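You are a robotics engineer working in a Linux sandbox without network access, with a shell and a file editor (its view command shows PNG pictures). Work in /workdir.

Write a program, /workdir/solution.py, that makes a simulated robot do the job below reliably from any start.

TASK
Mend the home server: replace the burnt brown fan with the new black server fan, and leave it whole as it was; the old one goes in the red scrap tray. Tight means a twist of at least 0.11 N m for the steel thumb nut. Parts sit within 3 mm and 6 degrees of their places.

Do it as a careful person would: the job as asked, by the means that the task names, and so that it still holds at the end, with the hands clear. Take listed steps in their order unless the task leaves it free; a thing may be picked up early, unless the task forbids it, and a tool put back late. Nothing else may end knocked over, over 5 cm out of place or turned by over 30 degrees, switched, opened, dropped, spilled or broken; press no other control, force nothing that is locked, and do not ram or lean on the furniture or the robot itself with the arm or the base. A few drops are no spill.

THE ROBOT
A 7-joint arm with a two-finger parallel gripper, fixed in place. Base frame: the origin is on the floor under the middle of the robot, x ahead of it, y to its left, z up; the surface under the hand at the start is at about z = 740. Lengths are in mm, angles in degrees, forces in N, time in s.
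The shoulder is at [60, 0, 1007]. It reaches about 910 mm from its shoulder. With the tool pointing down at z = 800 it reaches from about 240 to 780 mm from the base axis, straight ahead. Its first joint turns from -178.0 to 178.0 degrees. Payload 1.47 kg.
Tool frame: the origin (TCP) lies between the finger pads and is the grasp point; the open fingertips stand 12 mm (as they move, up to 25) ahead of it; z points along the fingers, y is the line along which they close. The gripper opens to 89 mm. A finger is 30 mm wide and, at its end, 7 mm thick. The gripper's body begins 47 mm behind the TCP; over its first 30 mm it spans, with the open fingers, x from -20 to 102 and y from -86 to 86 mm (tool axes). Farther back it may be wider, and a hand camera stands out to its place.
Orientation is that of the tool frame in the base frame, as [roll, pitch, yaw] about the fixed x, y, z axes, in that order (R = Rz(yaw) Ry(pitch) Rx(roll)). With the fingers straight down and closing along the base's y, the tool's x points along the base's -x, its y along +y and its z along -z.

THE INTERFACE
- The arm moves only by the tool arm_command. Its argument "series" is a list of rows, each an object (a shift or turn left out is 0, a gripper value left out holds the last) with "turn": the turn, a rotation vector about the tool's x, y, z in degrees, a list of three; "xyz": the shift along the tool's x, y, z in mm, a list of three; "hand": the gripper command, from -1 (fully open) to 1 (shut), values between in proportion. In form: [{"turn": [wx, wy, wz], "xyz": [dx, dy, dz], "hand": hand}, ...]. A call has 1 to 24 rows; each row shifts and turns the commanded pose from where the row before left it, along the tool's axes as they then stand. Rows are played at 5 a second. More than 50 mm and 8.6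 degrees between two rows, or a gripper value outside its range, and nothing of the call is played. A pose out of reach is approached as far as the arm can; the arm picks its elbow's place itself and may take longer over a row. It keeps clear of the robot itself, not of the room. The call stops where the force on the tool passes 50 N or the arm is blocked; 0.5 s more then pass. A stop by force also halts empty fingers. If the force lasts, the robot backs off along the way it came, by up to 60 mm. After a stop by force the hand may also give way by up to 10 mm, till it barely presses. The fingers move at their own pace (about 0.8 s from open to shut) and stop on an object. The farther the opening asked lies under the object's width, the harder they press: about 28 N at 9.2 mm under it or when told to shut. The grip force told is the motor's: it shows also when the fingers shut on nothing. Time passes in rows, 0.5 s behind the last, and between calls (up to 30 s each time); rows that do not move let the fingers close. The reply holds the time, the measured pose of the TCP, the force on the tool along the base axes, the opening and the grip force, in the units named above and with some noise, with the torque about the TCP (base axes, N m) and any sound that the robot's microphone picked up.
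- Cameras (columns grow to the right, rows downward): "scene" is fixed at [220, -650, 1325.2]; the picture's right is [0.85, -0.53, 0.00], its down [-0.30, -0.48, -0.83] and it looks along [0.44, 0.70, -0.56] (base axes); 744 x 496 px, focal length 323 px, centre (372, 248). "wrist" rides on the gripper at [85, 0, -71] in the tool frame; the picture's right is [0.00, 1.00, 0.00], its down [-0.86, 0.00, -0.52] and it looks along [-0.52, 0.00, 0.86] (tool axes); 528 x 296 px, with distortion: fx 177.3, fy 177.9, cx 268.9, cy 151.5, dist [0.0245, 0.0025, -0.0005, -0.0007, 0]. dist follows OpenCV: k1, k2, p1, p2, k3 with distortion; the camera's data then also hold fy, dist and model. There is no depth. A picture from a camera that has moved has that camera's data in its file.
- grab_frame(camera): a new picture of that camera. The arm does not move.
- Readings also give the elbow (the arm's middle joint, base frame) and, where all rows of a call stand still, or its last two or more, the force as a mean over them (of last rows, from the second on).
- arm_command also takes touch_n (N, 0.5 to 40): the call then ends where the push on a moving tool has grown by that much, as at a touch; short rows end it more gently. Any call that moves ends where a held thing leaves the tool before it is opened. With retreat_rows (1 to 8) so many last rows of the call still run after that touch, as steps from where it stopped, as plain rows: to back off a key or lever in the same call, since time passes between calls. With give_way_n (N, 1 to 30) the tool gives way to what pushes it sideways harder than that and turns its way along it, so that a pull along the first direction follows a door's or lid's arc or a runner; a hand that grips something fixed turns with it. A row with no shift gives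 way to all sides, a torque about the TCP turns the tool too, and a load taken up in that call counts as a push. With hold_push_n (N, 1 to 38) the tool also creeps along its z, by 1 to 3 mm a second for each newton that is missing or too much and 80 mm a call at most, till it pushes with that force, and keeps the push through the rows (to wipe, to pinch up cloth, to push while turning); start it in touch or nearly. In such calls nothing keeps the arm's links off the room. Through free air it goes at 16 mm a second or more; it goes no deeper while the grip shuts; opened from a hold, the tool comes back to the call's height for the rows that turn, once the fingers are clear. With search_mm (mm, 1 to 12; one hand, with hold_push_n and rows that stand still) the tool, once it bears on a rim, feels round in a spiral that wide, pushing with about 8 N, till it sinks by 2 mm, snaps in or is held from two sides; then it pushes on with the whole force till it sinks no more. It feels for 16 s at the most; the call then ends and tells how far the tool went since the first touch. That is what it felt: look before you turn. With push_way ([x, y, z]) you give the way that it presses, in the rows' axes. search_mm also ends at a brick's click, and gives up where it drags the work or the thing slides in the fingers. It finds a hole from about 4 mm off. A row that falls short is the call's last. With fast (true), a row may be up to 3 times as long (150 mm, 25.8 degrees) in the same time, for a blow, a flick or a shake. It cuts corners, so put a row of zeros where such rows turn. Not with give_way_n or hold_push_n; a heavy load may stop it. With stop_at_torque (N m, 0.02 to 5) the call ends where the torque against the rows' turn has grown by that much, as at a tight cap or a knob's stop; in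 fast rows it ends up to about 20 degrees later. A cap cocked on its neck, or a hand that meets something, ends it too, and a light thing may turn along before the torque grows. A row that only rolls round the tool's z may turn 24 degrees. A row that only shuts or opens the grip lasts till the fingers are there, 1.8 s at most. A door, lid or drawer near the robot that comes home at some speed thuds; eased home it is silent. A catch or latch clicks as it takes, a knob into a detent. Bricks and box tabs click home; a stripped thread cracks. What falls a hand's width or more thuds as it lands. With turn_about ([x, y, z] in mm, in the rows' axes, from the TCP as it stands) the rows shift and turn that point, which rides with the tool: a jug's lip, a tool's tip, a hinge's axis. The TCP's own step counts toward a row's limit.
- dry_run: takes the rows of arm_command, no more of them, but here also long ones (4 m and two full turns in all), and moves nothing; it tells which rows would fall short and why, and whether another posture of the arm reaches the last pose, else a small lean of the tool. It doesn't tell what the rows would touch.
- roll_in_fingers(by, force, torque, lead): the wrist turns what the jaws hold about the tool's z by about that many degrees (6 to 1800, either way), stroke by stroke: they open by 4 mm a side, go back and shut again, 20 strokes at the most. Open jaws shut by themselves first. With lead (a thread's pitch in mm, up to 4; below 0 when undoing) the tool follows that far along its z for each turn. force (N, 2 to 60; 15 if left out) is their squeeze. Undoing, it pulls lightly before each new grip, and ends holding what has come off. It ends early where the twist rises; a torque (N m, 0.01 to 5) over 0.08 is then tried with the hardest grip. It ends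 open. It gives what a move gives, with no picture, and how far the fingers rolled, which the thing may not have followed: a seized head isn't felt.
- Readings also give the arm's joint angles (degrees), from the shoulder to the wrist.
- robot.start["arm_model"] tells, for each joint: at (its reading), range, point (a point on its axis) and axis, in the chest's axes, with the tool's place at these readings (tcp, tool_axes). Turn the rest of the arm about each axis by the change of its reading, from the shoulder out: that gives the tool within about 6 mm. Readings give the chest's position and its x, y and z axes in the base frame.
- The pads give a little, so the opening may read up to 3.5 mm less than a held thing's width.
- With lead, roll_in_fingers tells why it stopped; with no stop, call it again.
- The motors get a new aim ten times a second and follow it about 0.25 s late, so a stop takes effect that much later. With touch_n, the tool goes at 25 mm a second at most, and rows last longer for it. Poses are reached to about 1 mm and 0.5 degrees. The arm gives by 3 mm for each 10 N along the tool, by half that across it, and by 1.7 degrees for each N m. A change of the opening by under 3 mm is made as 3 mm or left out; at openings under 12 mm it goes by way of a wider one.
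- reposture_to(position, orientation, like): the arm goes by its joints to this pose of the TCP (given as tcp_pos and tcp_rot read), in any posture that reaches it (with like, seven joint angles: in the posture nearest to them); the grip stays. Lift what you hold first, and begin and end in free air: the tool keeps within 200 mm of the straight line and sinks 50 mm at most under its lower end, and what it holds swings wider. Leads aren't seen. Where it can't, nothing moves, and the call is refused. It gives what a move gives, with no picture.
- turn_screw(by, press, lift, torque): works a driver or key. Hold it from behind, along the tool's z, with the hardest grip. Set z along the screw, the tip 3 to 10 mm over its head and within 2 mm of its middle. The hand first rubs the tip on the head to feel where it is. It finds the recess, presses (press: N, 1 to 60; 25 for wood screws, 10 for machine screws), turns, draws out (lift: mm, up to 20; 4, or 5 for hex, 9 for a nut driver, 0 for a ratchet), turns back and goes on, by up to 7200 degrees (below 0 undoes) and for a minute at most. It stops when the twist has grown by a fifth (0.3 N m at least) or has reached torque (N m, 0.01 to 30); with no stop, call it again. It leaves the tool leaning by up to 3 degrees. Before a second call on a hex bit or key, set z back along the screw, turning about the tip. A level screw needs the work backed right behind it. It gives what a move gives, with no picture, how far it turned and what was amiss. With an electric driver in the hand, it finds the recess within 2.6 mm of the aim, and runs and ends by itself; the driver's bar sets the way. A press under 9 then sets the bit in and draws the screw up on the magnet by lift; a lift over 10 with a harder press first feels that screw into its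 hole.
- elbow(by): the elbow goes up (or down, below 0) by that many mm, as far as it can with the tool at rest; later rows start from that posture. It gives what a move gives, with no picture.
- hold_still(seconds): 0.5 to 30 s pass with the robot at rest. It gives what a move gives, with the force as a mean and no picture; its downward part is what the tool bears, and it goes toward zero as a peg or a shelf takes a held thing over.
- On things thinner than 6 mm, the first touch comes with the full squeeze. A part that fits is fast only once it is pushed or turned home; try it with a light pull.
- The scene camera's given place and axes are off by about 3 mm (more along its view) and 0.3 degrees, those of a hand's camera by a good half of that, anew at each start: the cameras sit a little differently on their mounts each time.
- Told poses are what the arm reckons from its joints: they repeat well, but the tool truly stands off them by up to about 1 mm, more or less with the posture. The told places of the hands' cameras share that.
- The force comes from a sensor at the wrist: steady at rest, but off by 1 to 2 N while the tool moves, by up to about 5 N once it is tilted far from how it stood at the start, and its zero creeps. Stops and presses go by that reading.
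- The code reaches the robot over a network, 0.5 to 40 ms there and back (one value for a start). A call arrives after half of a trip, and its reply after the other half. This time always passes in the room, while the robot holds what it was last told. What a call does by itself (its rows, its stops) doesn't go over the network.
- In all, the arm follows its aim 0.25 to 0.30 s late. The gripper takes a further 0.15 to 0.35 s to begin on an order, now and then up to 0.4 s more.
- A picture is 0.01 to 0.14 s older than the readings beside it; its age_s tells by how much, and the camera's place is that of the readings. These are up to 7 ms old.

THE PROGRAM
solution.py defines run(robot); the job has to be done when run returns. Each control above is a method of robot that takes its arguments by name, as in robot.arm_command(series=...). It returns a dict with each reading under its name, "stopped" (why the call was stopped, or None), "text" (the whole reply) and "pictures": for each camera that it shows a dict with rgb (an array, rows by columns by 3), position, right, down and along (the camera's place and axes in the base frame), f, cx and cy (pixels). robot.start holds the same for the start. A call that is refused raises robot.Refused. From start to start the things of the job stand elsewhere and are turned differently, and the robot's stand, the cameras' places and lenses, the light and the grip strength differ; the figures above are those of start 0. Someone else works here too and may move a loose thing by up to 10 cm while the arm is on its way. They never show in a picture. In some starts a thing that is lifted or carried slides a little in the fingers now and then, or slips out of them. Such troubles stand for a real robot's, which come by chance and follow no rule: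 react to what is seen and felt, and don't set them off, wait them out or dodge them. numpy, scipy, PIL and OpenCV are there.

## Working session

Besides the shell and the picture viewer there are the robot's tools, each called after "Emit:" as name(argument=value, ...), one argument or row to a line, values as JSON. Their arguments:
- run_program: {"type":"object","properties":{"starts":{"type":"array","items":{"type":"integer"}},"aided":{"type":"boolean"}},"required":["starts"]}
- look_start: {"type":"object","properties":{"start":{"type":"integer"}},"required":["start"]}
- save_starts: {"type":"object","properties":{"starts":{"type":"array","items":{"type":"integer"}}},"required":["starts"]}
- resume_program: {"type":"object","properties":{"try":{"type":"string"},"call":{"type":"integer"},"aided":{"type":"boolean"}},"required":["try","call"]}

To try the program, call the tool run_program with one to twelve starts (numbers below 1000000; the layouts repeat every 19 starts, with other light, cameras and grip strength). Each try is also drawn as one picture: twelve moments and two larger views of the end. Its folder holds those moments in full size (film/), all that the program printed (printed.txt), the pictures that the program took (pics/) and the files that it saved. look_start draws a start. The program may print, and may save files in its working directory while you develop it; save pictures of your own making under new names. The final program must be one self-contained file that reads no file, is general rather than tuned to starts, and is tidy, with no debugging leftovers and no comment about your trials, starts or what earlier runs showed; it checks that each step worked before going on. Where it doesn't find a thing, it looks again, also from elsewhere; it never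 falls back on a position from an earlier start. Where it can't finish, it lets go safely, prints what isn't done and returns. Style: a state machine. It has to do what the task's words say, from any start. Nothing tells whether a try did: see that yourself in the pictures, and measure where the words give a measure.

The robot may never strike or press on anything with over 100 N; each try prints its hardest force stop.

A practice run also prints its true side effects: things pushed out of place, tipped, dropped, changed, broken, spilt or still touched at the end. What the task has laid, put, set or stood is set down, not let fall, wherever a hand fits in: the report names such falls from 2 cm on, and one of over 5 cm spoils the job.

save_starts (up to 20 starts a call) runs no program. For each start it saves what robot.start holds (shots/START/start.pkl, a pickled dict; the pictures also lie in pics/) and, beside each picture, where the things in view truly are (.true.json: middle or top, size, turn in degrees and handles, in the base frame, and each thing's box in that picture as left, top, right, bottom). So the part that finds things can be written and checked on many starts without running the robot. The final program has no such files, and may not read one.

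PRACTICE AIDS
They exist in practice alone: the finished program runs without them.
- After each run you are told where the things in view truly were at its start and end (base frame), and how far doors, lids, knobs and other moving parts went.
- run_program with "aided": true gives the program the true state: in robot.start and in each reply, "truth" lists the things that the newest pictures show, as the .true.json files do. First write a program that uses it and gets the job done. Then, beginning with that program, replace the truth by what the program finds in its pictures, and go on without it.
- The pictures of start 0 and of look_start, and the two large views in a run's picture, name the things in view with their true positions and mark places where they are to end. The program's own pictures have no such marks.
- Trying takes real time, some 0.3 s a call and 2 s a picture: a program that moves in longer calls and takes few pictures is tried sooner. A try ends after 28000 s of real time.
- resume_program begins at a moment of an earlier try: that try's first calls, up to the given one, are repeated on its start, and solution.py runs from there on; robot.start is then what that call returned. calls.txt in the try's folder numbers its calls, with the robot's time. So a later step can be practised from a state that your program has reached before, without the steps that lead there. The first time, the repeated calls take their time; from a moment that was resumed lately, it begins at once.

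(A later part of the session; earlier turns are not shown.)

View /tmp/scene0.png

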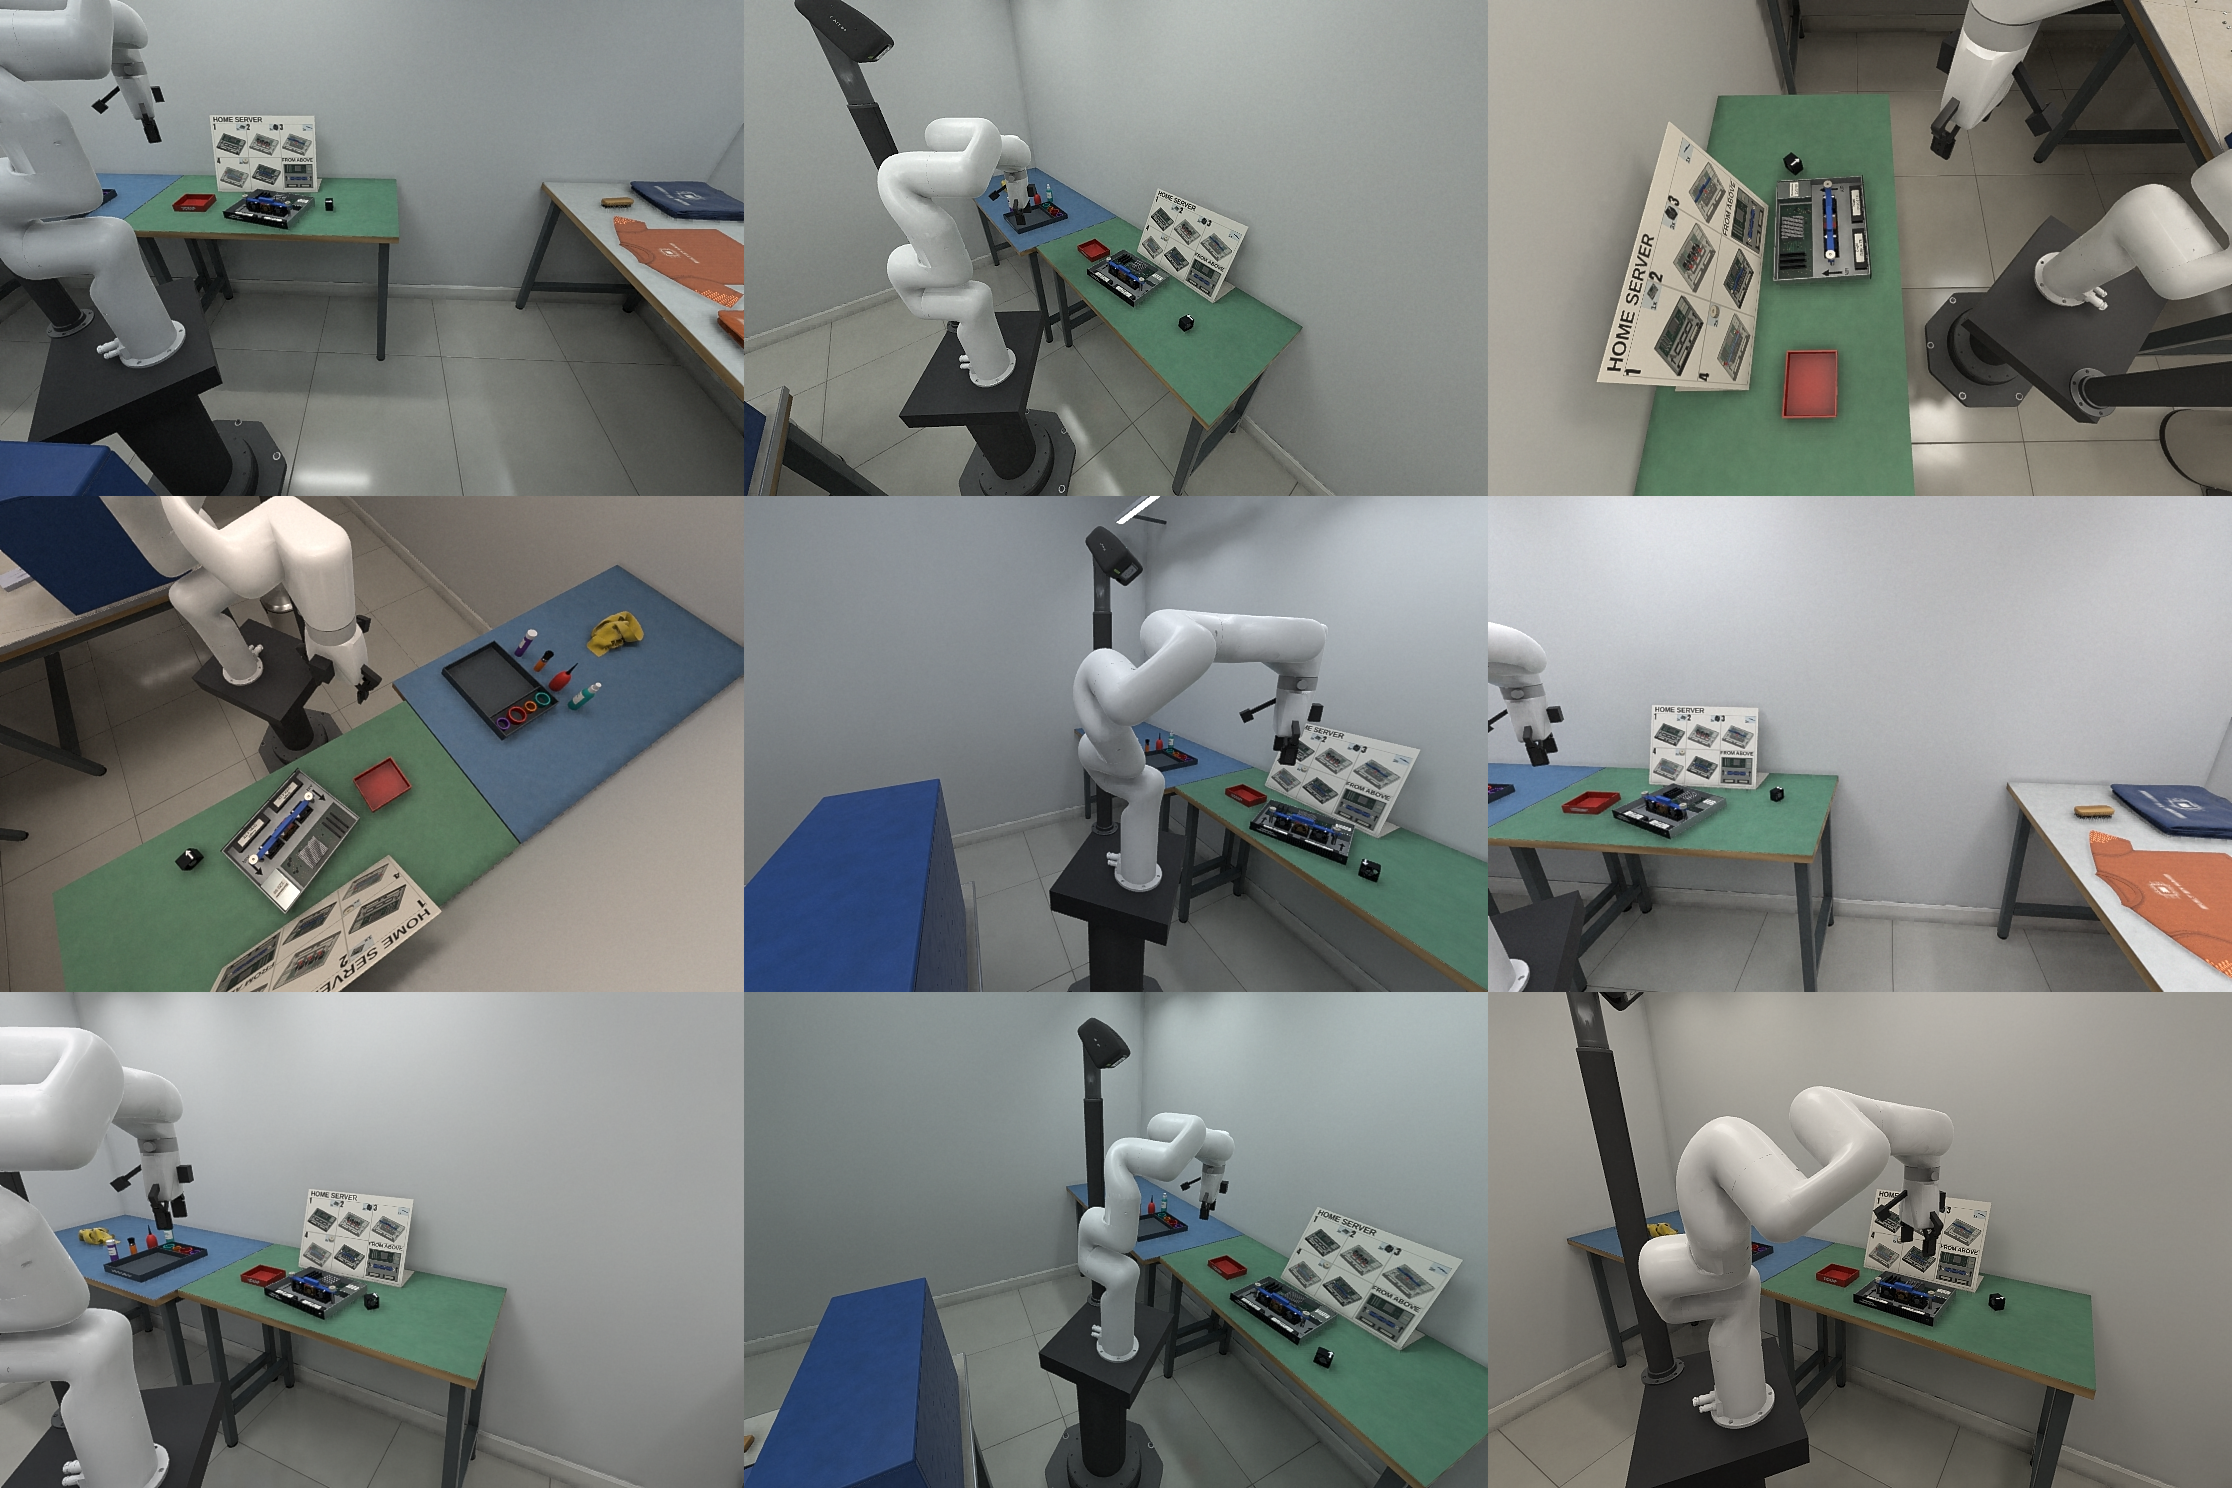

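View /tmp/wrist0.png

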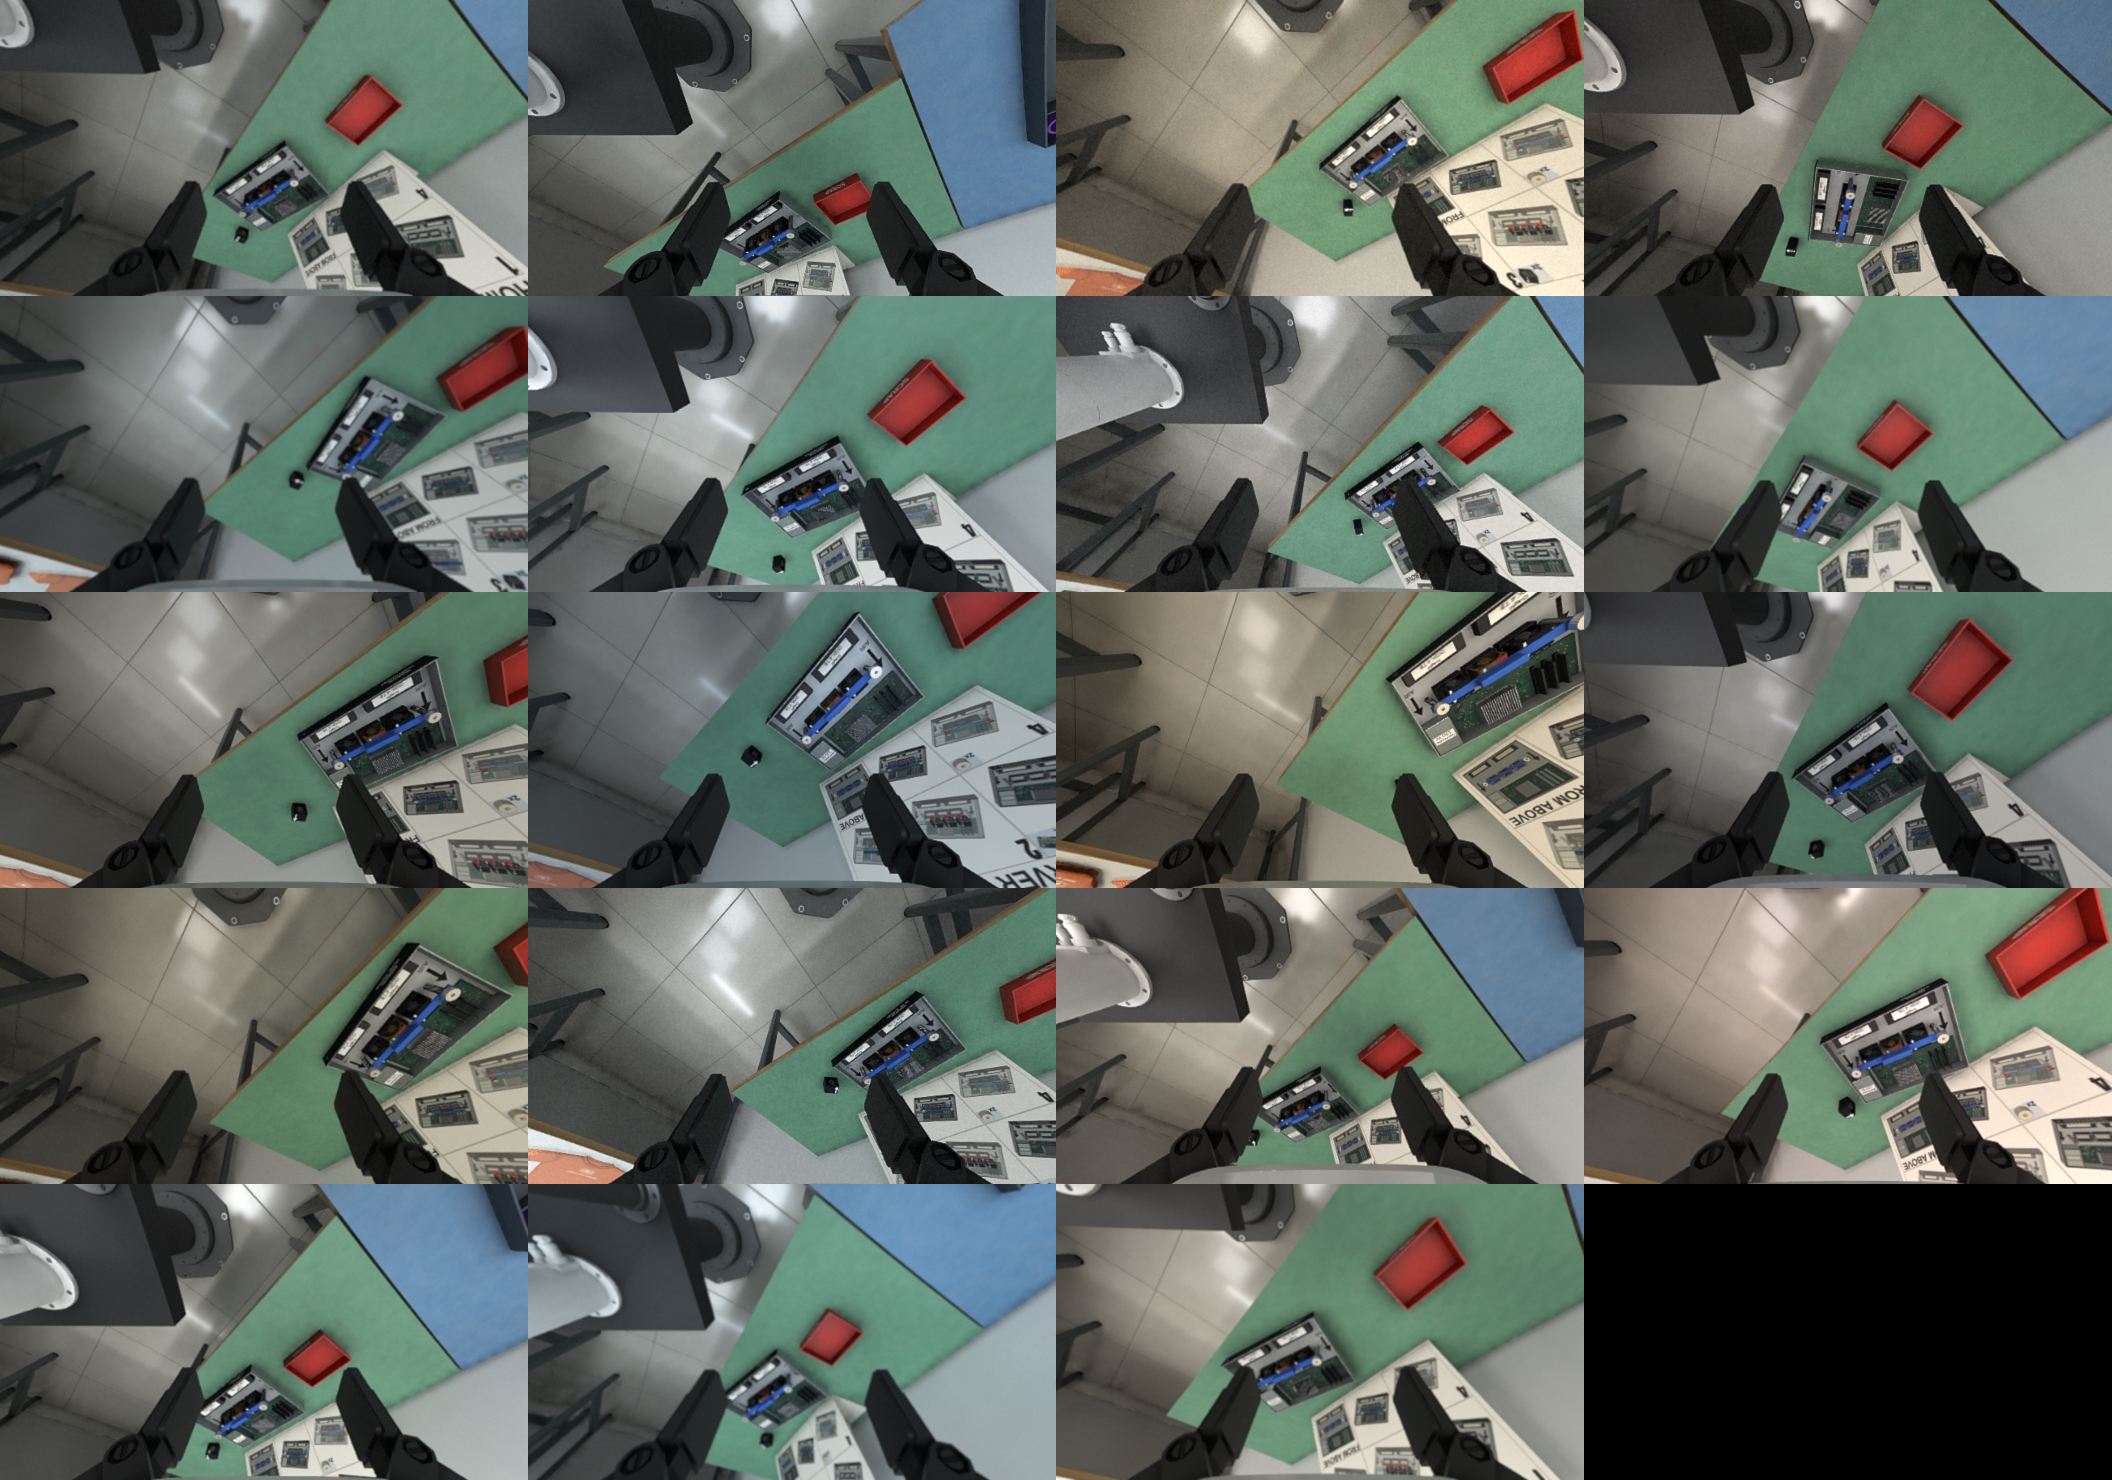

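```bash
cd /workdir && mkdir -p dev && cat > dev/base.py <<'E'
import numpy as np, cv2, pickle
from scipy.spatial.transform import Rotation as Rot

def rmat(rpy): return Rot.from_euler('xyz', rpy, degrees=True).as_matrix()
def down(xdir_deg, tilt=0.0):
    a=np.radians(xdir_deg); x=np.array([np.cos(a),np.sin(a),0]); z=np.array([0,0,-1.]); y=np.cross(z,x)
    return np.column_stack([x,y,z])@Rot.from_euler('y',tilt,degrees=True).as_matrix()
class Arm:
    def __init__(s,robot):
        s.r=robot; s.last=robot.start; s.hand=-1; s.n=0
    @property
    def p(s): return np.array(s.last['tcp_pos'],float)
    @property
    def R(s): return rmat(s.last['tcp_rot'])
    def rows(s,p,R,step=40,ang=8,hand=None):
        p0,R0=s.p,s.R
        rv=Rot.from_matrix(R0.T@R).as_rotvec()
        n=int(max(1,np.ceil(np.linalg.norm(p-p0)/step),np.ceil(np.degrees(np.linalg.norm(rv))/ang)))
        out=[];Rc=R0
        for i in range(n):
            row={'xyz':(Rc.T@(p-p0)/n).tolist(),'turn':(np.degrees(rv)/n).tolist()}
            if hand is not None: row['hand']=hand
            out.append(row); Rc=Rc@Rot.from_rotvec(rv/n).as_matrix()
        return out
    def go(s,p,R=None,step=40,ang=8,hand=None,**kw):
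        p=np.array(p,float); R=s.R if R is None else R
        while True:
            rows=s.rows(p,R,step,ang,hand)
            s.last=s.r.arm_command(series=rows[:24],**kw)
            if len(rows)<=24 or s.last['stopped']: break
        s.log('go %s'%p.round(1))
        return s.last
    def log(s,tag):
        l=s.last
        print(tag,'|t',l['time_s'],'p',l['tcp_pos'],l['tcp_rot'],'F',l['force'],'T',l['wrist_torque'],'w',l['grip_width'],l['finger_force'],'J',l['joint angles'],'STOP',l['stopped'], 'pics',list(l.get('pictures',{})))
    def grip(s,h,n=1):
        s.last=s.r.arm_command(series=[{'hand':h}]*n); s.log('grip %s'%h); return s.last
    def snap(s,name,cam='wrist'):
        r=s.r.grab_frame(camera=cam)
        pickle.dump({'pic':r['pictures'][cam],'truth':r.get('truth'),'tcp_pos':s.last['tcp_pos'],'tcp_rot':s.last['tcp_rot'],'w':s.last['grip_width']},open(name+'.pkl','wb'))
        cv2.imwrite(name+'.png',r['pictures'][cam]['rgb'][:,:,::-1])
        return r
E
cat dev/base.py > solution.py; cat >> solution.py <<'E'
def run(robot):
    a=Arm(robot)
    T=robot.start['truth']
    print(T)
    bar=[t for t in T if t['name']=='blue fan bar'][0]
    c=np.array(bar['centre']); yaw=bar['yaw']
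    u=np.array([np.cos(np.radians(yaw)),np.sin(np.radians(yaw)),0]); v=np.array([-u[1],u[0],0]); z=np.array([0,0,1.])
    R=down(yaw-90)
    a.go(c-v*40+z*200,R); print(a.last['text']); a.snap('a0')
    a.go(c+z*100,R); a.snap('a1')
    a.go(c+z*50,R); a.snap('a2')
    a.go(c+z*50+u*90,R); a.snap('a3')
    a.go(c+z*50-u*90,R); a.snap('a4')
    a.go(c+z*50-u*90+v*60,R); a.snap('a5')
    a.go(c+z*50+v*60,R); a.snap('a6')
    a.go(c+z*50-v*50,R); a.snap('a7')
    R2=down(yaw-90,-25)
    for i,du in enumerate((-110,0,110)):
        a.go(c+v*90+z*130+u*du,R2); a.snap('l%d'%i)
    a.go(c+v*20+z*170,R2); a.snap('l3')
    a.go(c+z*100,R)
    a.go(c+z*50-u*70,down(yaw)); a.snap('b0')
    a.go(c+z*50+u*20,down(yaw)); a.snap('b1')
    a.go(c+z*50+u*90,down(yaw)); a.snap('b2')
    a.go(c+z*100,R)
    f=[t for t in T if t['name']=='black server fan' and t['centre'][2]<762][0]
    fc=np.array(f['centre'])
    a.go(fc+z*130,R); a.snap('f0')
    a.go(fc+z*60,R); a.snap('f1')
    a.go(fc+z*60,down(yaw-45)); a.snap('f2')
    a.go(fc+z*60,down(yaw-135)); a.snap('f3')
    a.go(fc+z*200,R)
E
```

```text
(no output)
```

Emit:
run_program(
  starts=[9],
  aided=true,
)

```text
start 9: the program ran to its end; ended at 32 s after 41 calls; force stops 0; side effects: none; picture: runs/003_start9/film.png
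truly, at the start (base frame, mm): open home server middle [498.0, 390.0, 770.0], turned -41.0 degrees; black server fan middle [445.0, 408.0, 765.0], turned -41.0 degrees; black server fan middle [623.0, 179.0, 760.0], turned 41.0 degrees; black server fan middle [524.0, 340.0, 765.0], turned -41.0 degrees; blue fan bar middle [484.0, 374.0, 793.0], turned -41.0 degrees; steel thumb nut middle [416.0, 433.0, 794.0], turned -41.0 degrees; steel thumb nut middle [552.0, 315.0, 794.0], turned -41.0 degrees; burnt brown fan middle [484.0, 374.0, 765.0], turned -41.0 degrees; red scrap tray top [307.0, 601.0, 744.0], turned -47.0 degrees; server leaflet middle [648.0, 564.0, 883.0], turned -48.0 degrees
truly, at the end (base frame, mm): open home server middle [498.0, 390.0, 770.0], turned -41.0 degrees; black server fan middle [445.0, 408.0, 765.0], turned -41.0 degrees; black server fan middle [623.0, 179.0, 760.0], turned 41.0 degrees; black server fan middle [524.0, 340.0, 765.0], turned -41.0 degrees; blue fan bar middle [484.0, 374.0, 793.0], turned -41.0 degrees; steel thumb nut middle [416.0, 433.0, 794.0], turned -41.0 degrees; steel thumb nut middle [552.0, 315.0, 794.0], turned -41.0 degrees; burnt brown fan middle [484.0, 374.0, 765.0], turned -41.0 degrees; red scrap tray top [307.0, 601.0, 744.0], turned -47.0 degrees; server leaflet middle [648.0, 564.0, 883.0], turned -48.0 degrees
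 13.7 p [541.8, 443.4, 923.3] [180.0, 25.3, -130.8] F [-0.5, 0.3, 0.1] T [-0.03, -0.05, -0.03] w 88.8 0.2 J [-3.1, 34.0, 52.4, 102.0, -39.6, 35.1, -162.3] STOP None pics []
go [626.1 369.8 923. ] |t 15.7 p [626.4, 369.2, 922.6] [180.0, 25.1, -130.9] F [-0.3, 0.2, 0.1] T [-0.03, -0.03, -0.02] w 88.8 0.1 J [-11.4, 39.8, 53.2, 95.2, -37.0, 38.1, -175.9] STOP None pics []
go [497.1 389.1 963. ] |t 17.3 p [496.8, 390.4, 963.8] [-179.9, 24.8, -131.1] F [-0.4, 0.1, 0.2] T [-0.03, -0.04, -0.03] w 88.8 0.1 J [-27.9, 23.9, 74.2, 116.1, -34.4, 35.7, -164.5] STOP None pics []
go [484. 374. 893.] |t 18.8 p [484.1, 373.8, 893.1] [179.9, -0.1, -131.1] F [0.1, 0.3, 0.7] T [-0.04, 0.02, 0.0] w 88.8 0.0 J [-6.7, 37.2, 60.1, 98.5, -35.0, 65.5, -165.2] STOP None pics []
go [431.2 419.9 843. ] |t 20.4 p [466.6, 389.8, 875.2] [179.8, 0.2, -99.2] F [0.5, 0.2, 0.1] T [-0.01, 0.06, 0.0] w 88.8 0.0 J [-11.7, 87.8, 104.7, 96.3, -85.9, 104.2, -175.4] STOP None pics []
go [499.1 360.9 843. ] |t 22.0 p [466.2, 388.9, 875.2] [-180.0, 0.2, -99.1] F [0.1, -0.1, 0.2] T [0.01, 0.02, 0.0] w 88.8 0.1 J [-11.5, 89.3, 106.0, 96.5, -87.4, 105.6, -175.4] STOP None pics []
go [551.9 315.  843. ] |t 22.9 p [466.5, 388.4, 874.4] [-180.0, 0.1, -99.2] F [0.1, 0.0, 0.1] T [0.01, 0.02, 0.0] w 88.8 0.0 J [-11.6, 89.2, 105.9, 96.5, -87.4, 105.6, -175.4] STOP None pics []
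go [484. 374. 893.] |t 24.3 p [483.6, 374.6, 893.2] [-179.9, -0.3, -131.2] F [-0.2, 0.5, 0.1] T [-0.05, -0.01, 0.0] w 88.8 0.0 J [-12.5, 86.9, 106.7, 94.0, -85.5, 106.7, -146.2] STOP None pics []
go [623. 179. 890.] |t 26.3 p [623.6, 179.7, 890.0] [179.9, 0.0, -130.9] F [-0.2, 0.3, 0.2] T [-0.04, -0.01, 0.0] w 88.8 0.0 J [-31.7, 88.1, 107.4, 87.3, -88.8, 107.5, -173.1] STOP None pics []
go [623. 179. 820.] |t 27.3 p [623.3, 178.0, 820.3] [-179.9, 0.0, -131.0] F [0.2, 0.2, 0.0] T [-0.03, 0.03, 0.0] w 88.8 0.0 J [-34.0, 94.4, 102.8, 91.5, -94.3, 102.9, -172.6] STOP None pics []
go [623. 179. 820.] |t 28.1 p [623.0, 178.7, 819.8] [-179.9, 0.2, -128.0] F [-0.1, 0.0, 0.1] T [0.0, 0.0, 0.0] w 88.8 0.1 J [-34.2, 94.3, 102.6, 91.6, -94.1, 102.5, -175.5] STOP None pics []
go [623. 179. 820.] |t 30.1 p [623.8, 178.0, 819.9] [179.8, 0.1, -176.4] F [0.0, 0.2, 0.1] T [-0.04, 0.0, 0.0] w 88.8 0.0 J [-34.3, 93.3, 101.7, 91.4, -93.1, 101.6, -127.2] STOP None pics []
go [623. 179. 960.] |t 32.0 p [622.5, 179.6, 959.8] [179.8, 0.0, -130.6] F [0.0, 0.1, 0.0] T [-0.02, 0.0, 0.0] w 88.8 0.1 J [-28.4, 82.1, 112.1, 80.7, -85.1, 113.0, -174.5] STOP None pics []
```

```bash
cd /workdir && ls runs/003_start9 runs/003_start9/pics | head -80; head -c 5000 runs/003_start9/printed.txt; cat > dev/sheet.py <<'E'
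import sys,cv2,numpy as np
out=sys.argv[1]; sc=float(sys.argv[2]); n=int(sys.argv[3]); fs=sys.argv[4:]
ims=[]
for f in fs:
    im=cv2.imread(f); im=cv2.resize(im,None,fx=sc,fy=sc,interpolation=cv2.INTER_CUBIC)
    cv2.putText(im,'/'.join(f.split('/')[-2:]),(3,14),0,0.5,(0,255,255),1); ims.append(im)
h=max(i.shape[0] for i in ims);w=max(i.shape[1] for i in ims)
S=np.zeros((h*((len(ims)+n-1)//n),w*n,3),np.uint8)
for k,i in enumerate(ims): S[k//n*h:k//n*h+i.shape[0],k%n*w:k%n*w+i.shape[1]]=i
cv2.imwrite(out,S)
E
cd runs/003_start9; python3 ../../dev/sheet.py /tmp/a.png 2 2 a0.png a1.png a2.png a3.png a4.png a5.png;  python3 ../../dev/sheet.py /tmp/l.png 2 2 l0.png l1.png l2.png l3.png
```

```text
runs/003_start9:
a0.pkl
a0.png
a1.pkl
a1.png
a2.pkl
a2.png
a3.pkl
a3.png
a4.pkl
a4.png
a5.pkl
a5.png
a6.pkl
a6.png
a7.pkl
a7.png
b0.pkl
b0.png
b1.pkl
b1.png
b2.pkl
b2.png
calls.txt
f0.pkl
f0.png
f1.pkl
f1.png
f2.pkl
f2.png
f3.pkl
f3.png
film
film.png
l0.pkl
l0.png
l1.pkl
l1.png
l2.pkl
l2.png
l3.pkl
l3.png
pics
printed.txt
solution.py

runs/003_start9/pics:
000_scene.json
000_scene.png
000_wrist.json
000_wrist.png
002_wrist.json
002_wrist.png
004_wrist.json
004_wrist.png
006_wrist.json
006_wrist.png
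009_wrist.json
009_wrist.png
011_wrist.json
011_wrist.png
013_wrist.json
013_wrist.png
015_wrist.json
015_wrist.png
018_wrist.json
018_wrist.png
020_wrist.json
020_wrist.png
022_wrist.json
022_wrist.png
024_wrist.json
024_wrist.png
027_wrist.json
027_wrist.png
030_wrist.json
030_wrist.png
032_wrist.json
032_wrist.png
035_wrist.json
[{'name': 'open home server', 'centre': [498.0, 390.0, 770.0], 'size': [264.0, 213.0, 61.0], 'yaw': -41.0, 'tilt': 0, 'foot_top_z': [740.0, 801.0]}, {'name': 'black server fan', 'centre': [445.0, 408.0, 765.0], 'size': [40.0, 28.0, 40.0], 'yaw': -41.0, 'tilt': 0, 'foot_top_z': [745.0, 785.0]}, {'name': 'black server fan', 'centre': [623.0, 179.0, 760.0], 'size': [40.0, 28.0, 40.0], 'yaw': 41.0, 'tilt': 0, 'foot_top_z': [740.0, 780.0]}, {'name': 'black server fan', 'centre': [524.0, 340.0, 765.0], 'size': [40.0, 28.0, 40.0], 'yaw': -41.0, 'tilt': 0, 'foot_top_z': [745.0, 785.0]}, {'name': 'blue fan bar', 'centre': [484.0, 374.0, 793.0], 'size': [204.0, 14.0, 17.0], 'yaw': -41.0, 'tilt': 0, 'foot_top_z': [785.0, 802.0]}, {'name': 'steel thumb nut', 'centre': [416.0, 433.0, 794.0], 'size': [20.0, 20.0, 13.0], 'yaw': -41.0, 'tilt': 0, 'foot_top_z': [788.0, 801.0]}, {'name': 'steel thumb nut', 'centre': [552.0, 315.0, 794.0], 'size': [20.0, 20.0, 13.0], 'yaw': -41.0, 'tilt': 0, 'foot_top_z': [788.0, 801.0]}, {'name': 'burnt brown fan', 'centre': [484.0, 374.0, 765.0], 'size': [40.0, 28.0, 40.0], 'yaw': -41.0, 'tilt': 0, 'foot_top_z': [745.0, 785.0]}, {'name': 'red scrap tray', 'top': [307.0, 601.0, 744.0], 'size': [114.0, 94.0], 'yaw': -47.0}, {'name': 'server leaflet', 'centre': [648.0, 564.0, 883.0], 'size': [420.0, 145.0, 287.0], 'yaw': -48.0, 'tilt': 0, 'foot_top_z': [740.0, 1027.0]}]
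go [457.8 343.8 993. ] |t 2.1 p [457.5, 344.4, 993.2] [-180.0, 0.1, -131.1] F [-0.2, 0.4, 0.0] T [-0.04, 0.0, -0.01] w 88.8 0.0 J [-14.6, 19.4, 63.9, 100.1, -18.3, 71.8, -175.1] STOP None pics []
time_s: 2.1
tcp_pos: [457.5, 344.4, 993.2]
tcp_rot: [-180.0, 0.1, -131.1]
force: [-0.2, 0.4, 0.0]
wrist_torque: [-0.04, 0.0, -0.01]
grip_width: 88.8
finger_force: 0.0
joint angles: [-14.6, 19.4, 63.9, 100.1, -18.3, 71.8, -175.1]
elbow: [187.0, 16.1, 1276.2]
joints allow a turn about the tool's z of: [360.0, -20.0]
chest position: [-0.0, -0.2, 1006.9]
chest axes: [[1.0, 0.0, 0.0], [0.0, 1.0, 0.0], [0.0, 0.0, 1.0]]
go [484. 374. 893.] |t 3.4 p [484.7, 373.3, 892.2] [-179.7, -0.4, -130.8] F [0.1, 0.1, 0.3] T [-0.02, 0.01, 0.0] w 88.8 0.0 J [-2.5, 33.8, 54.0, 98.6, -30.5, 63.8, -168.2] STOP None pics []
go [484. 374. 843.] |t 4.4 p [483.6, 374.0, 842.8] [179.8, 0.3, -130.9] F [0.0, -0.1, 0.3] T [0.0, 0.0, 0.0] w 88.8 0.1 J [-1.4, 37.4, 51.1, 102.1, -34.0, 57.1, -165.9] STOP None pics []
go [551.9 315.  843. ] |t 5.6 p [551.5, 315.8, 843.6] [179.7, 0.0, -131.1] F [-0.1, 0.5, -0.1] T [-0.06, -0.01, 0.0] w 88.8 0.1 J [-6.6, 40.3, 49.1, 96.3, -34.1, 59.7, -175.2] STOP None pics []
go [416.1 433.  843. ] |t 7.2 p [417.1, 432.3, 841.6] [-179.5, -0.1, -131.3] F [0.2, -0.1, 0.0] T [0.01, 0.03, 0.0] w 88.8 0.0 J [7.4, 36.9, 51.3, 102.9, -34.6, 57.2, -155.8] STOP None pics []
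go [455.4 478.3 843. ] |t 8.3 p [454.7, 478.1, 842.8] [179.8, -0.2, -130.7] F [0.1, 0.2, 0.1] T [-0.03, 0.01, 0.0] w 88.8 0.1 J [16.4, 46.8, 47.5, 85.2, -36.3, 64.4, -158.5] STOP None pics []
go [523.4 419.3 843. ] |t 9.7 p [523.4, 419.3, 843.5] [179.9, 0.0, -131.0] F [0.2, -0.1, 0.1] T [0.01, 0.02, 0.0] w 88.8 0.1 J [9.2, 47.2, 46.6, 83.6, -36.0, 64.8, -167.0] STOP None pics []
go [451.2 336.3 843. ] |t 10.9 p [450.6, 336.6, 842.2] [-180.0, 0.5, -131.0] F [-0.2, -0.3, 0.1] T [0.04, -0.01, 0.01] w 88.8 0.0 J [-10.1, 28.9, 55.4, 115.3, -30.8, 51.0, -167.0] STOP None pics []
go [460.  514.1 923. ] |t 12.5 p [461.0, 514.6, 922.1] [-179.9, 24.6, -131.1] F [-0.2, 0.1, 0.1] T [-0.02, -0.04, -0.03] w 88.8 0.0 J [9.5, 32.5, 49.9, 101.8, -43.2, 37.1, -148.8] STOP None pics []
go [543.  441.9 923. ] |t 13.7 p [541.8, 443.4, 923.3] [180.0, 25.3, -130.8] F [-0.5, 0.3, 0.1] T [-0.03, -0.05, -0.03] w 88.8 0.2 J [-3.1, 34.0, 52.4, 102.0, -39.6, 35.1, -162.3] STOP None pics []
go [626.1 369.8 923. ] |t 15.7 p [626.4, 369.2, 922.6] [180.0, 25.1, -130.9] F [-0.3, 0.2, 0.1] T [-0.03, -0.03, -0.02] w 88.8 0.1 J [-11.4, 39.8, 53.2, 95.2, -37.0, 38.1, -175.9] STOP None pics []
go [497.1 389.1 963. ] |t 17.3 p [496.8, 390.4, 963.8] [-179.9, 24.8, -131.1] F [-0.4, 0.1, 0.2] T [-0.03, -0.04, -0.03] w 88.8 0.1 J [-27.9, 23.9, 74.2, 116.1, -34.4, 35.7, -164.5] STOP None pics []
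go [484. 374. 893.] |t 18.8 p [484.1, 373.8, 893.1] [179.9, -0.1, -131.1] F [0.1, 0.3, 0.7] T [-0.04, 0.02, 0.0] w 88.8 0.0 J [-6.7, 37.2, 60.1, 98.5, -35.0, 65.5, -165.2] STOP None pics []
go [431.2 419.9 843. ] |t 20.4 p [466.6, 389.8, 875.2] [179.8, 0.2, -99.2] F [0.5, 0.2, 0.1] T [-0.01, 0.06, 0.0] w 88.8 0.0 J [-11.7, 87.8, 104.7, 96.3, -85.9, 104.2, -175.4] STOP None pics []
go [499.1 360.9 843. ] |t 22.0 p [466.2, 388.9, 875.2] [-180.0, 0.2, -99.1] F [0.1, -0.1, 0.2] T [0.01, 0.02, 0.0] w 88.8 0.1 J [-11.5, 89.3, 106.0, 96.5, -87.4, 105.6, -175.4] STOP None pics []
go [551.9 315.  843. ] |t 22.9 p [466.5, 388.4, 874.4] [-180.0, 0.1, -99.2] F [0.1, 0.0, 0.1] T [0.01, 0.02, 0.0] w 88.8 0.0 J [-11.6, 89.2, 105.9, 96.5, -87.4, 105.6, -175.4] STOP None pics []
go [484. 374. 893.] |t 24.3 p [483.6, 374.6, 893.2] [-179.9, -0.3, -1
```

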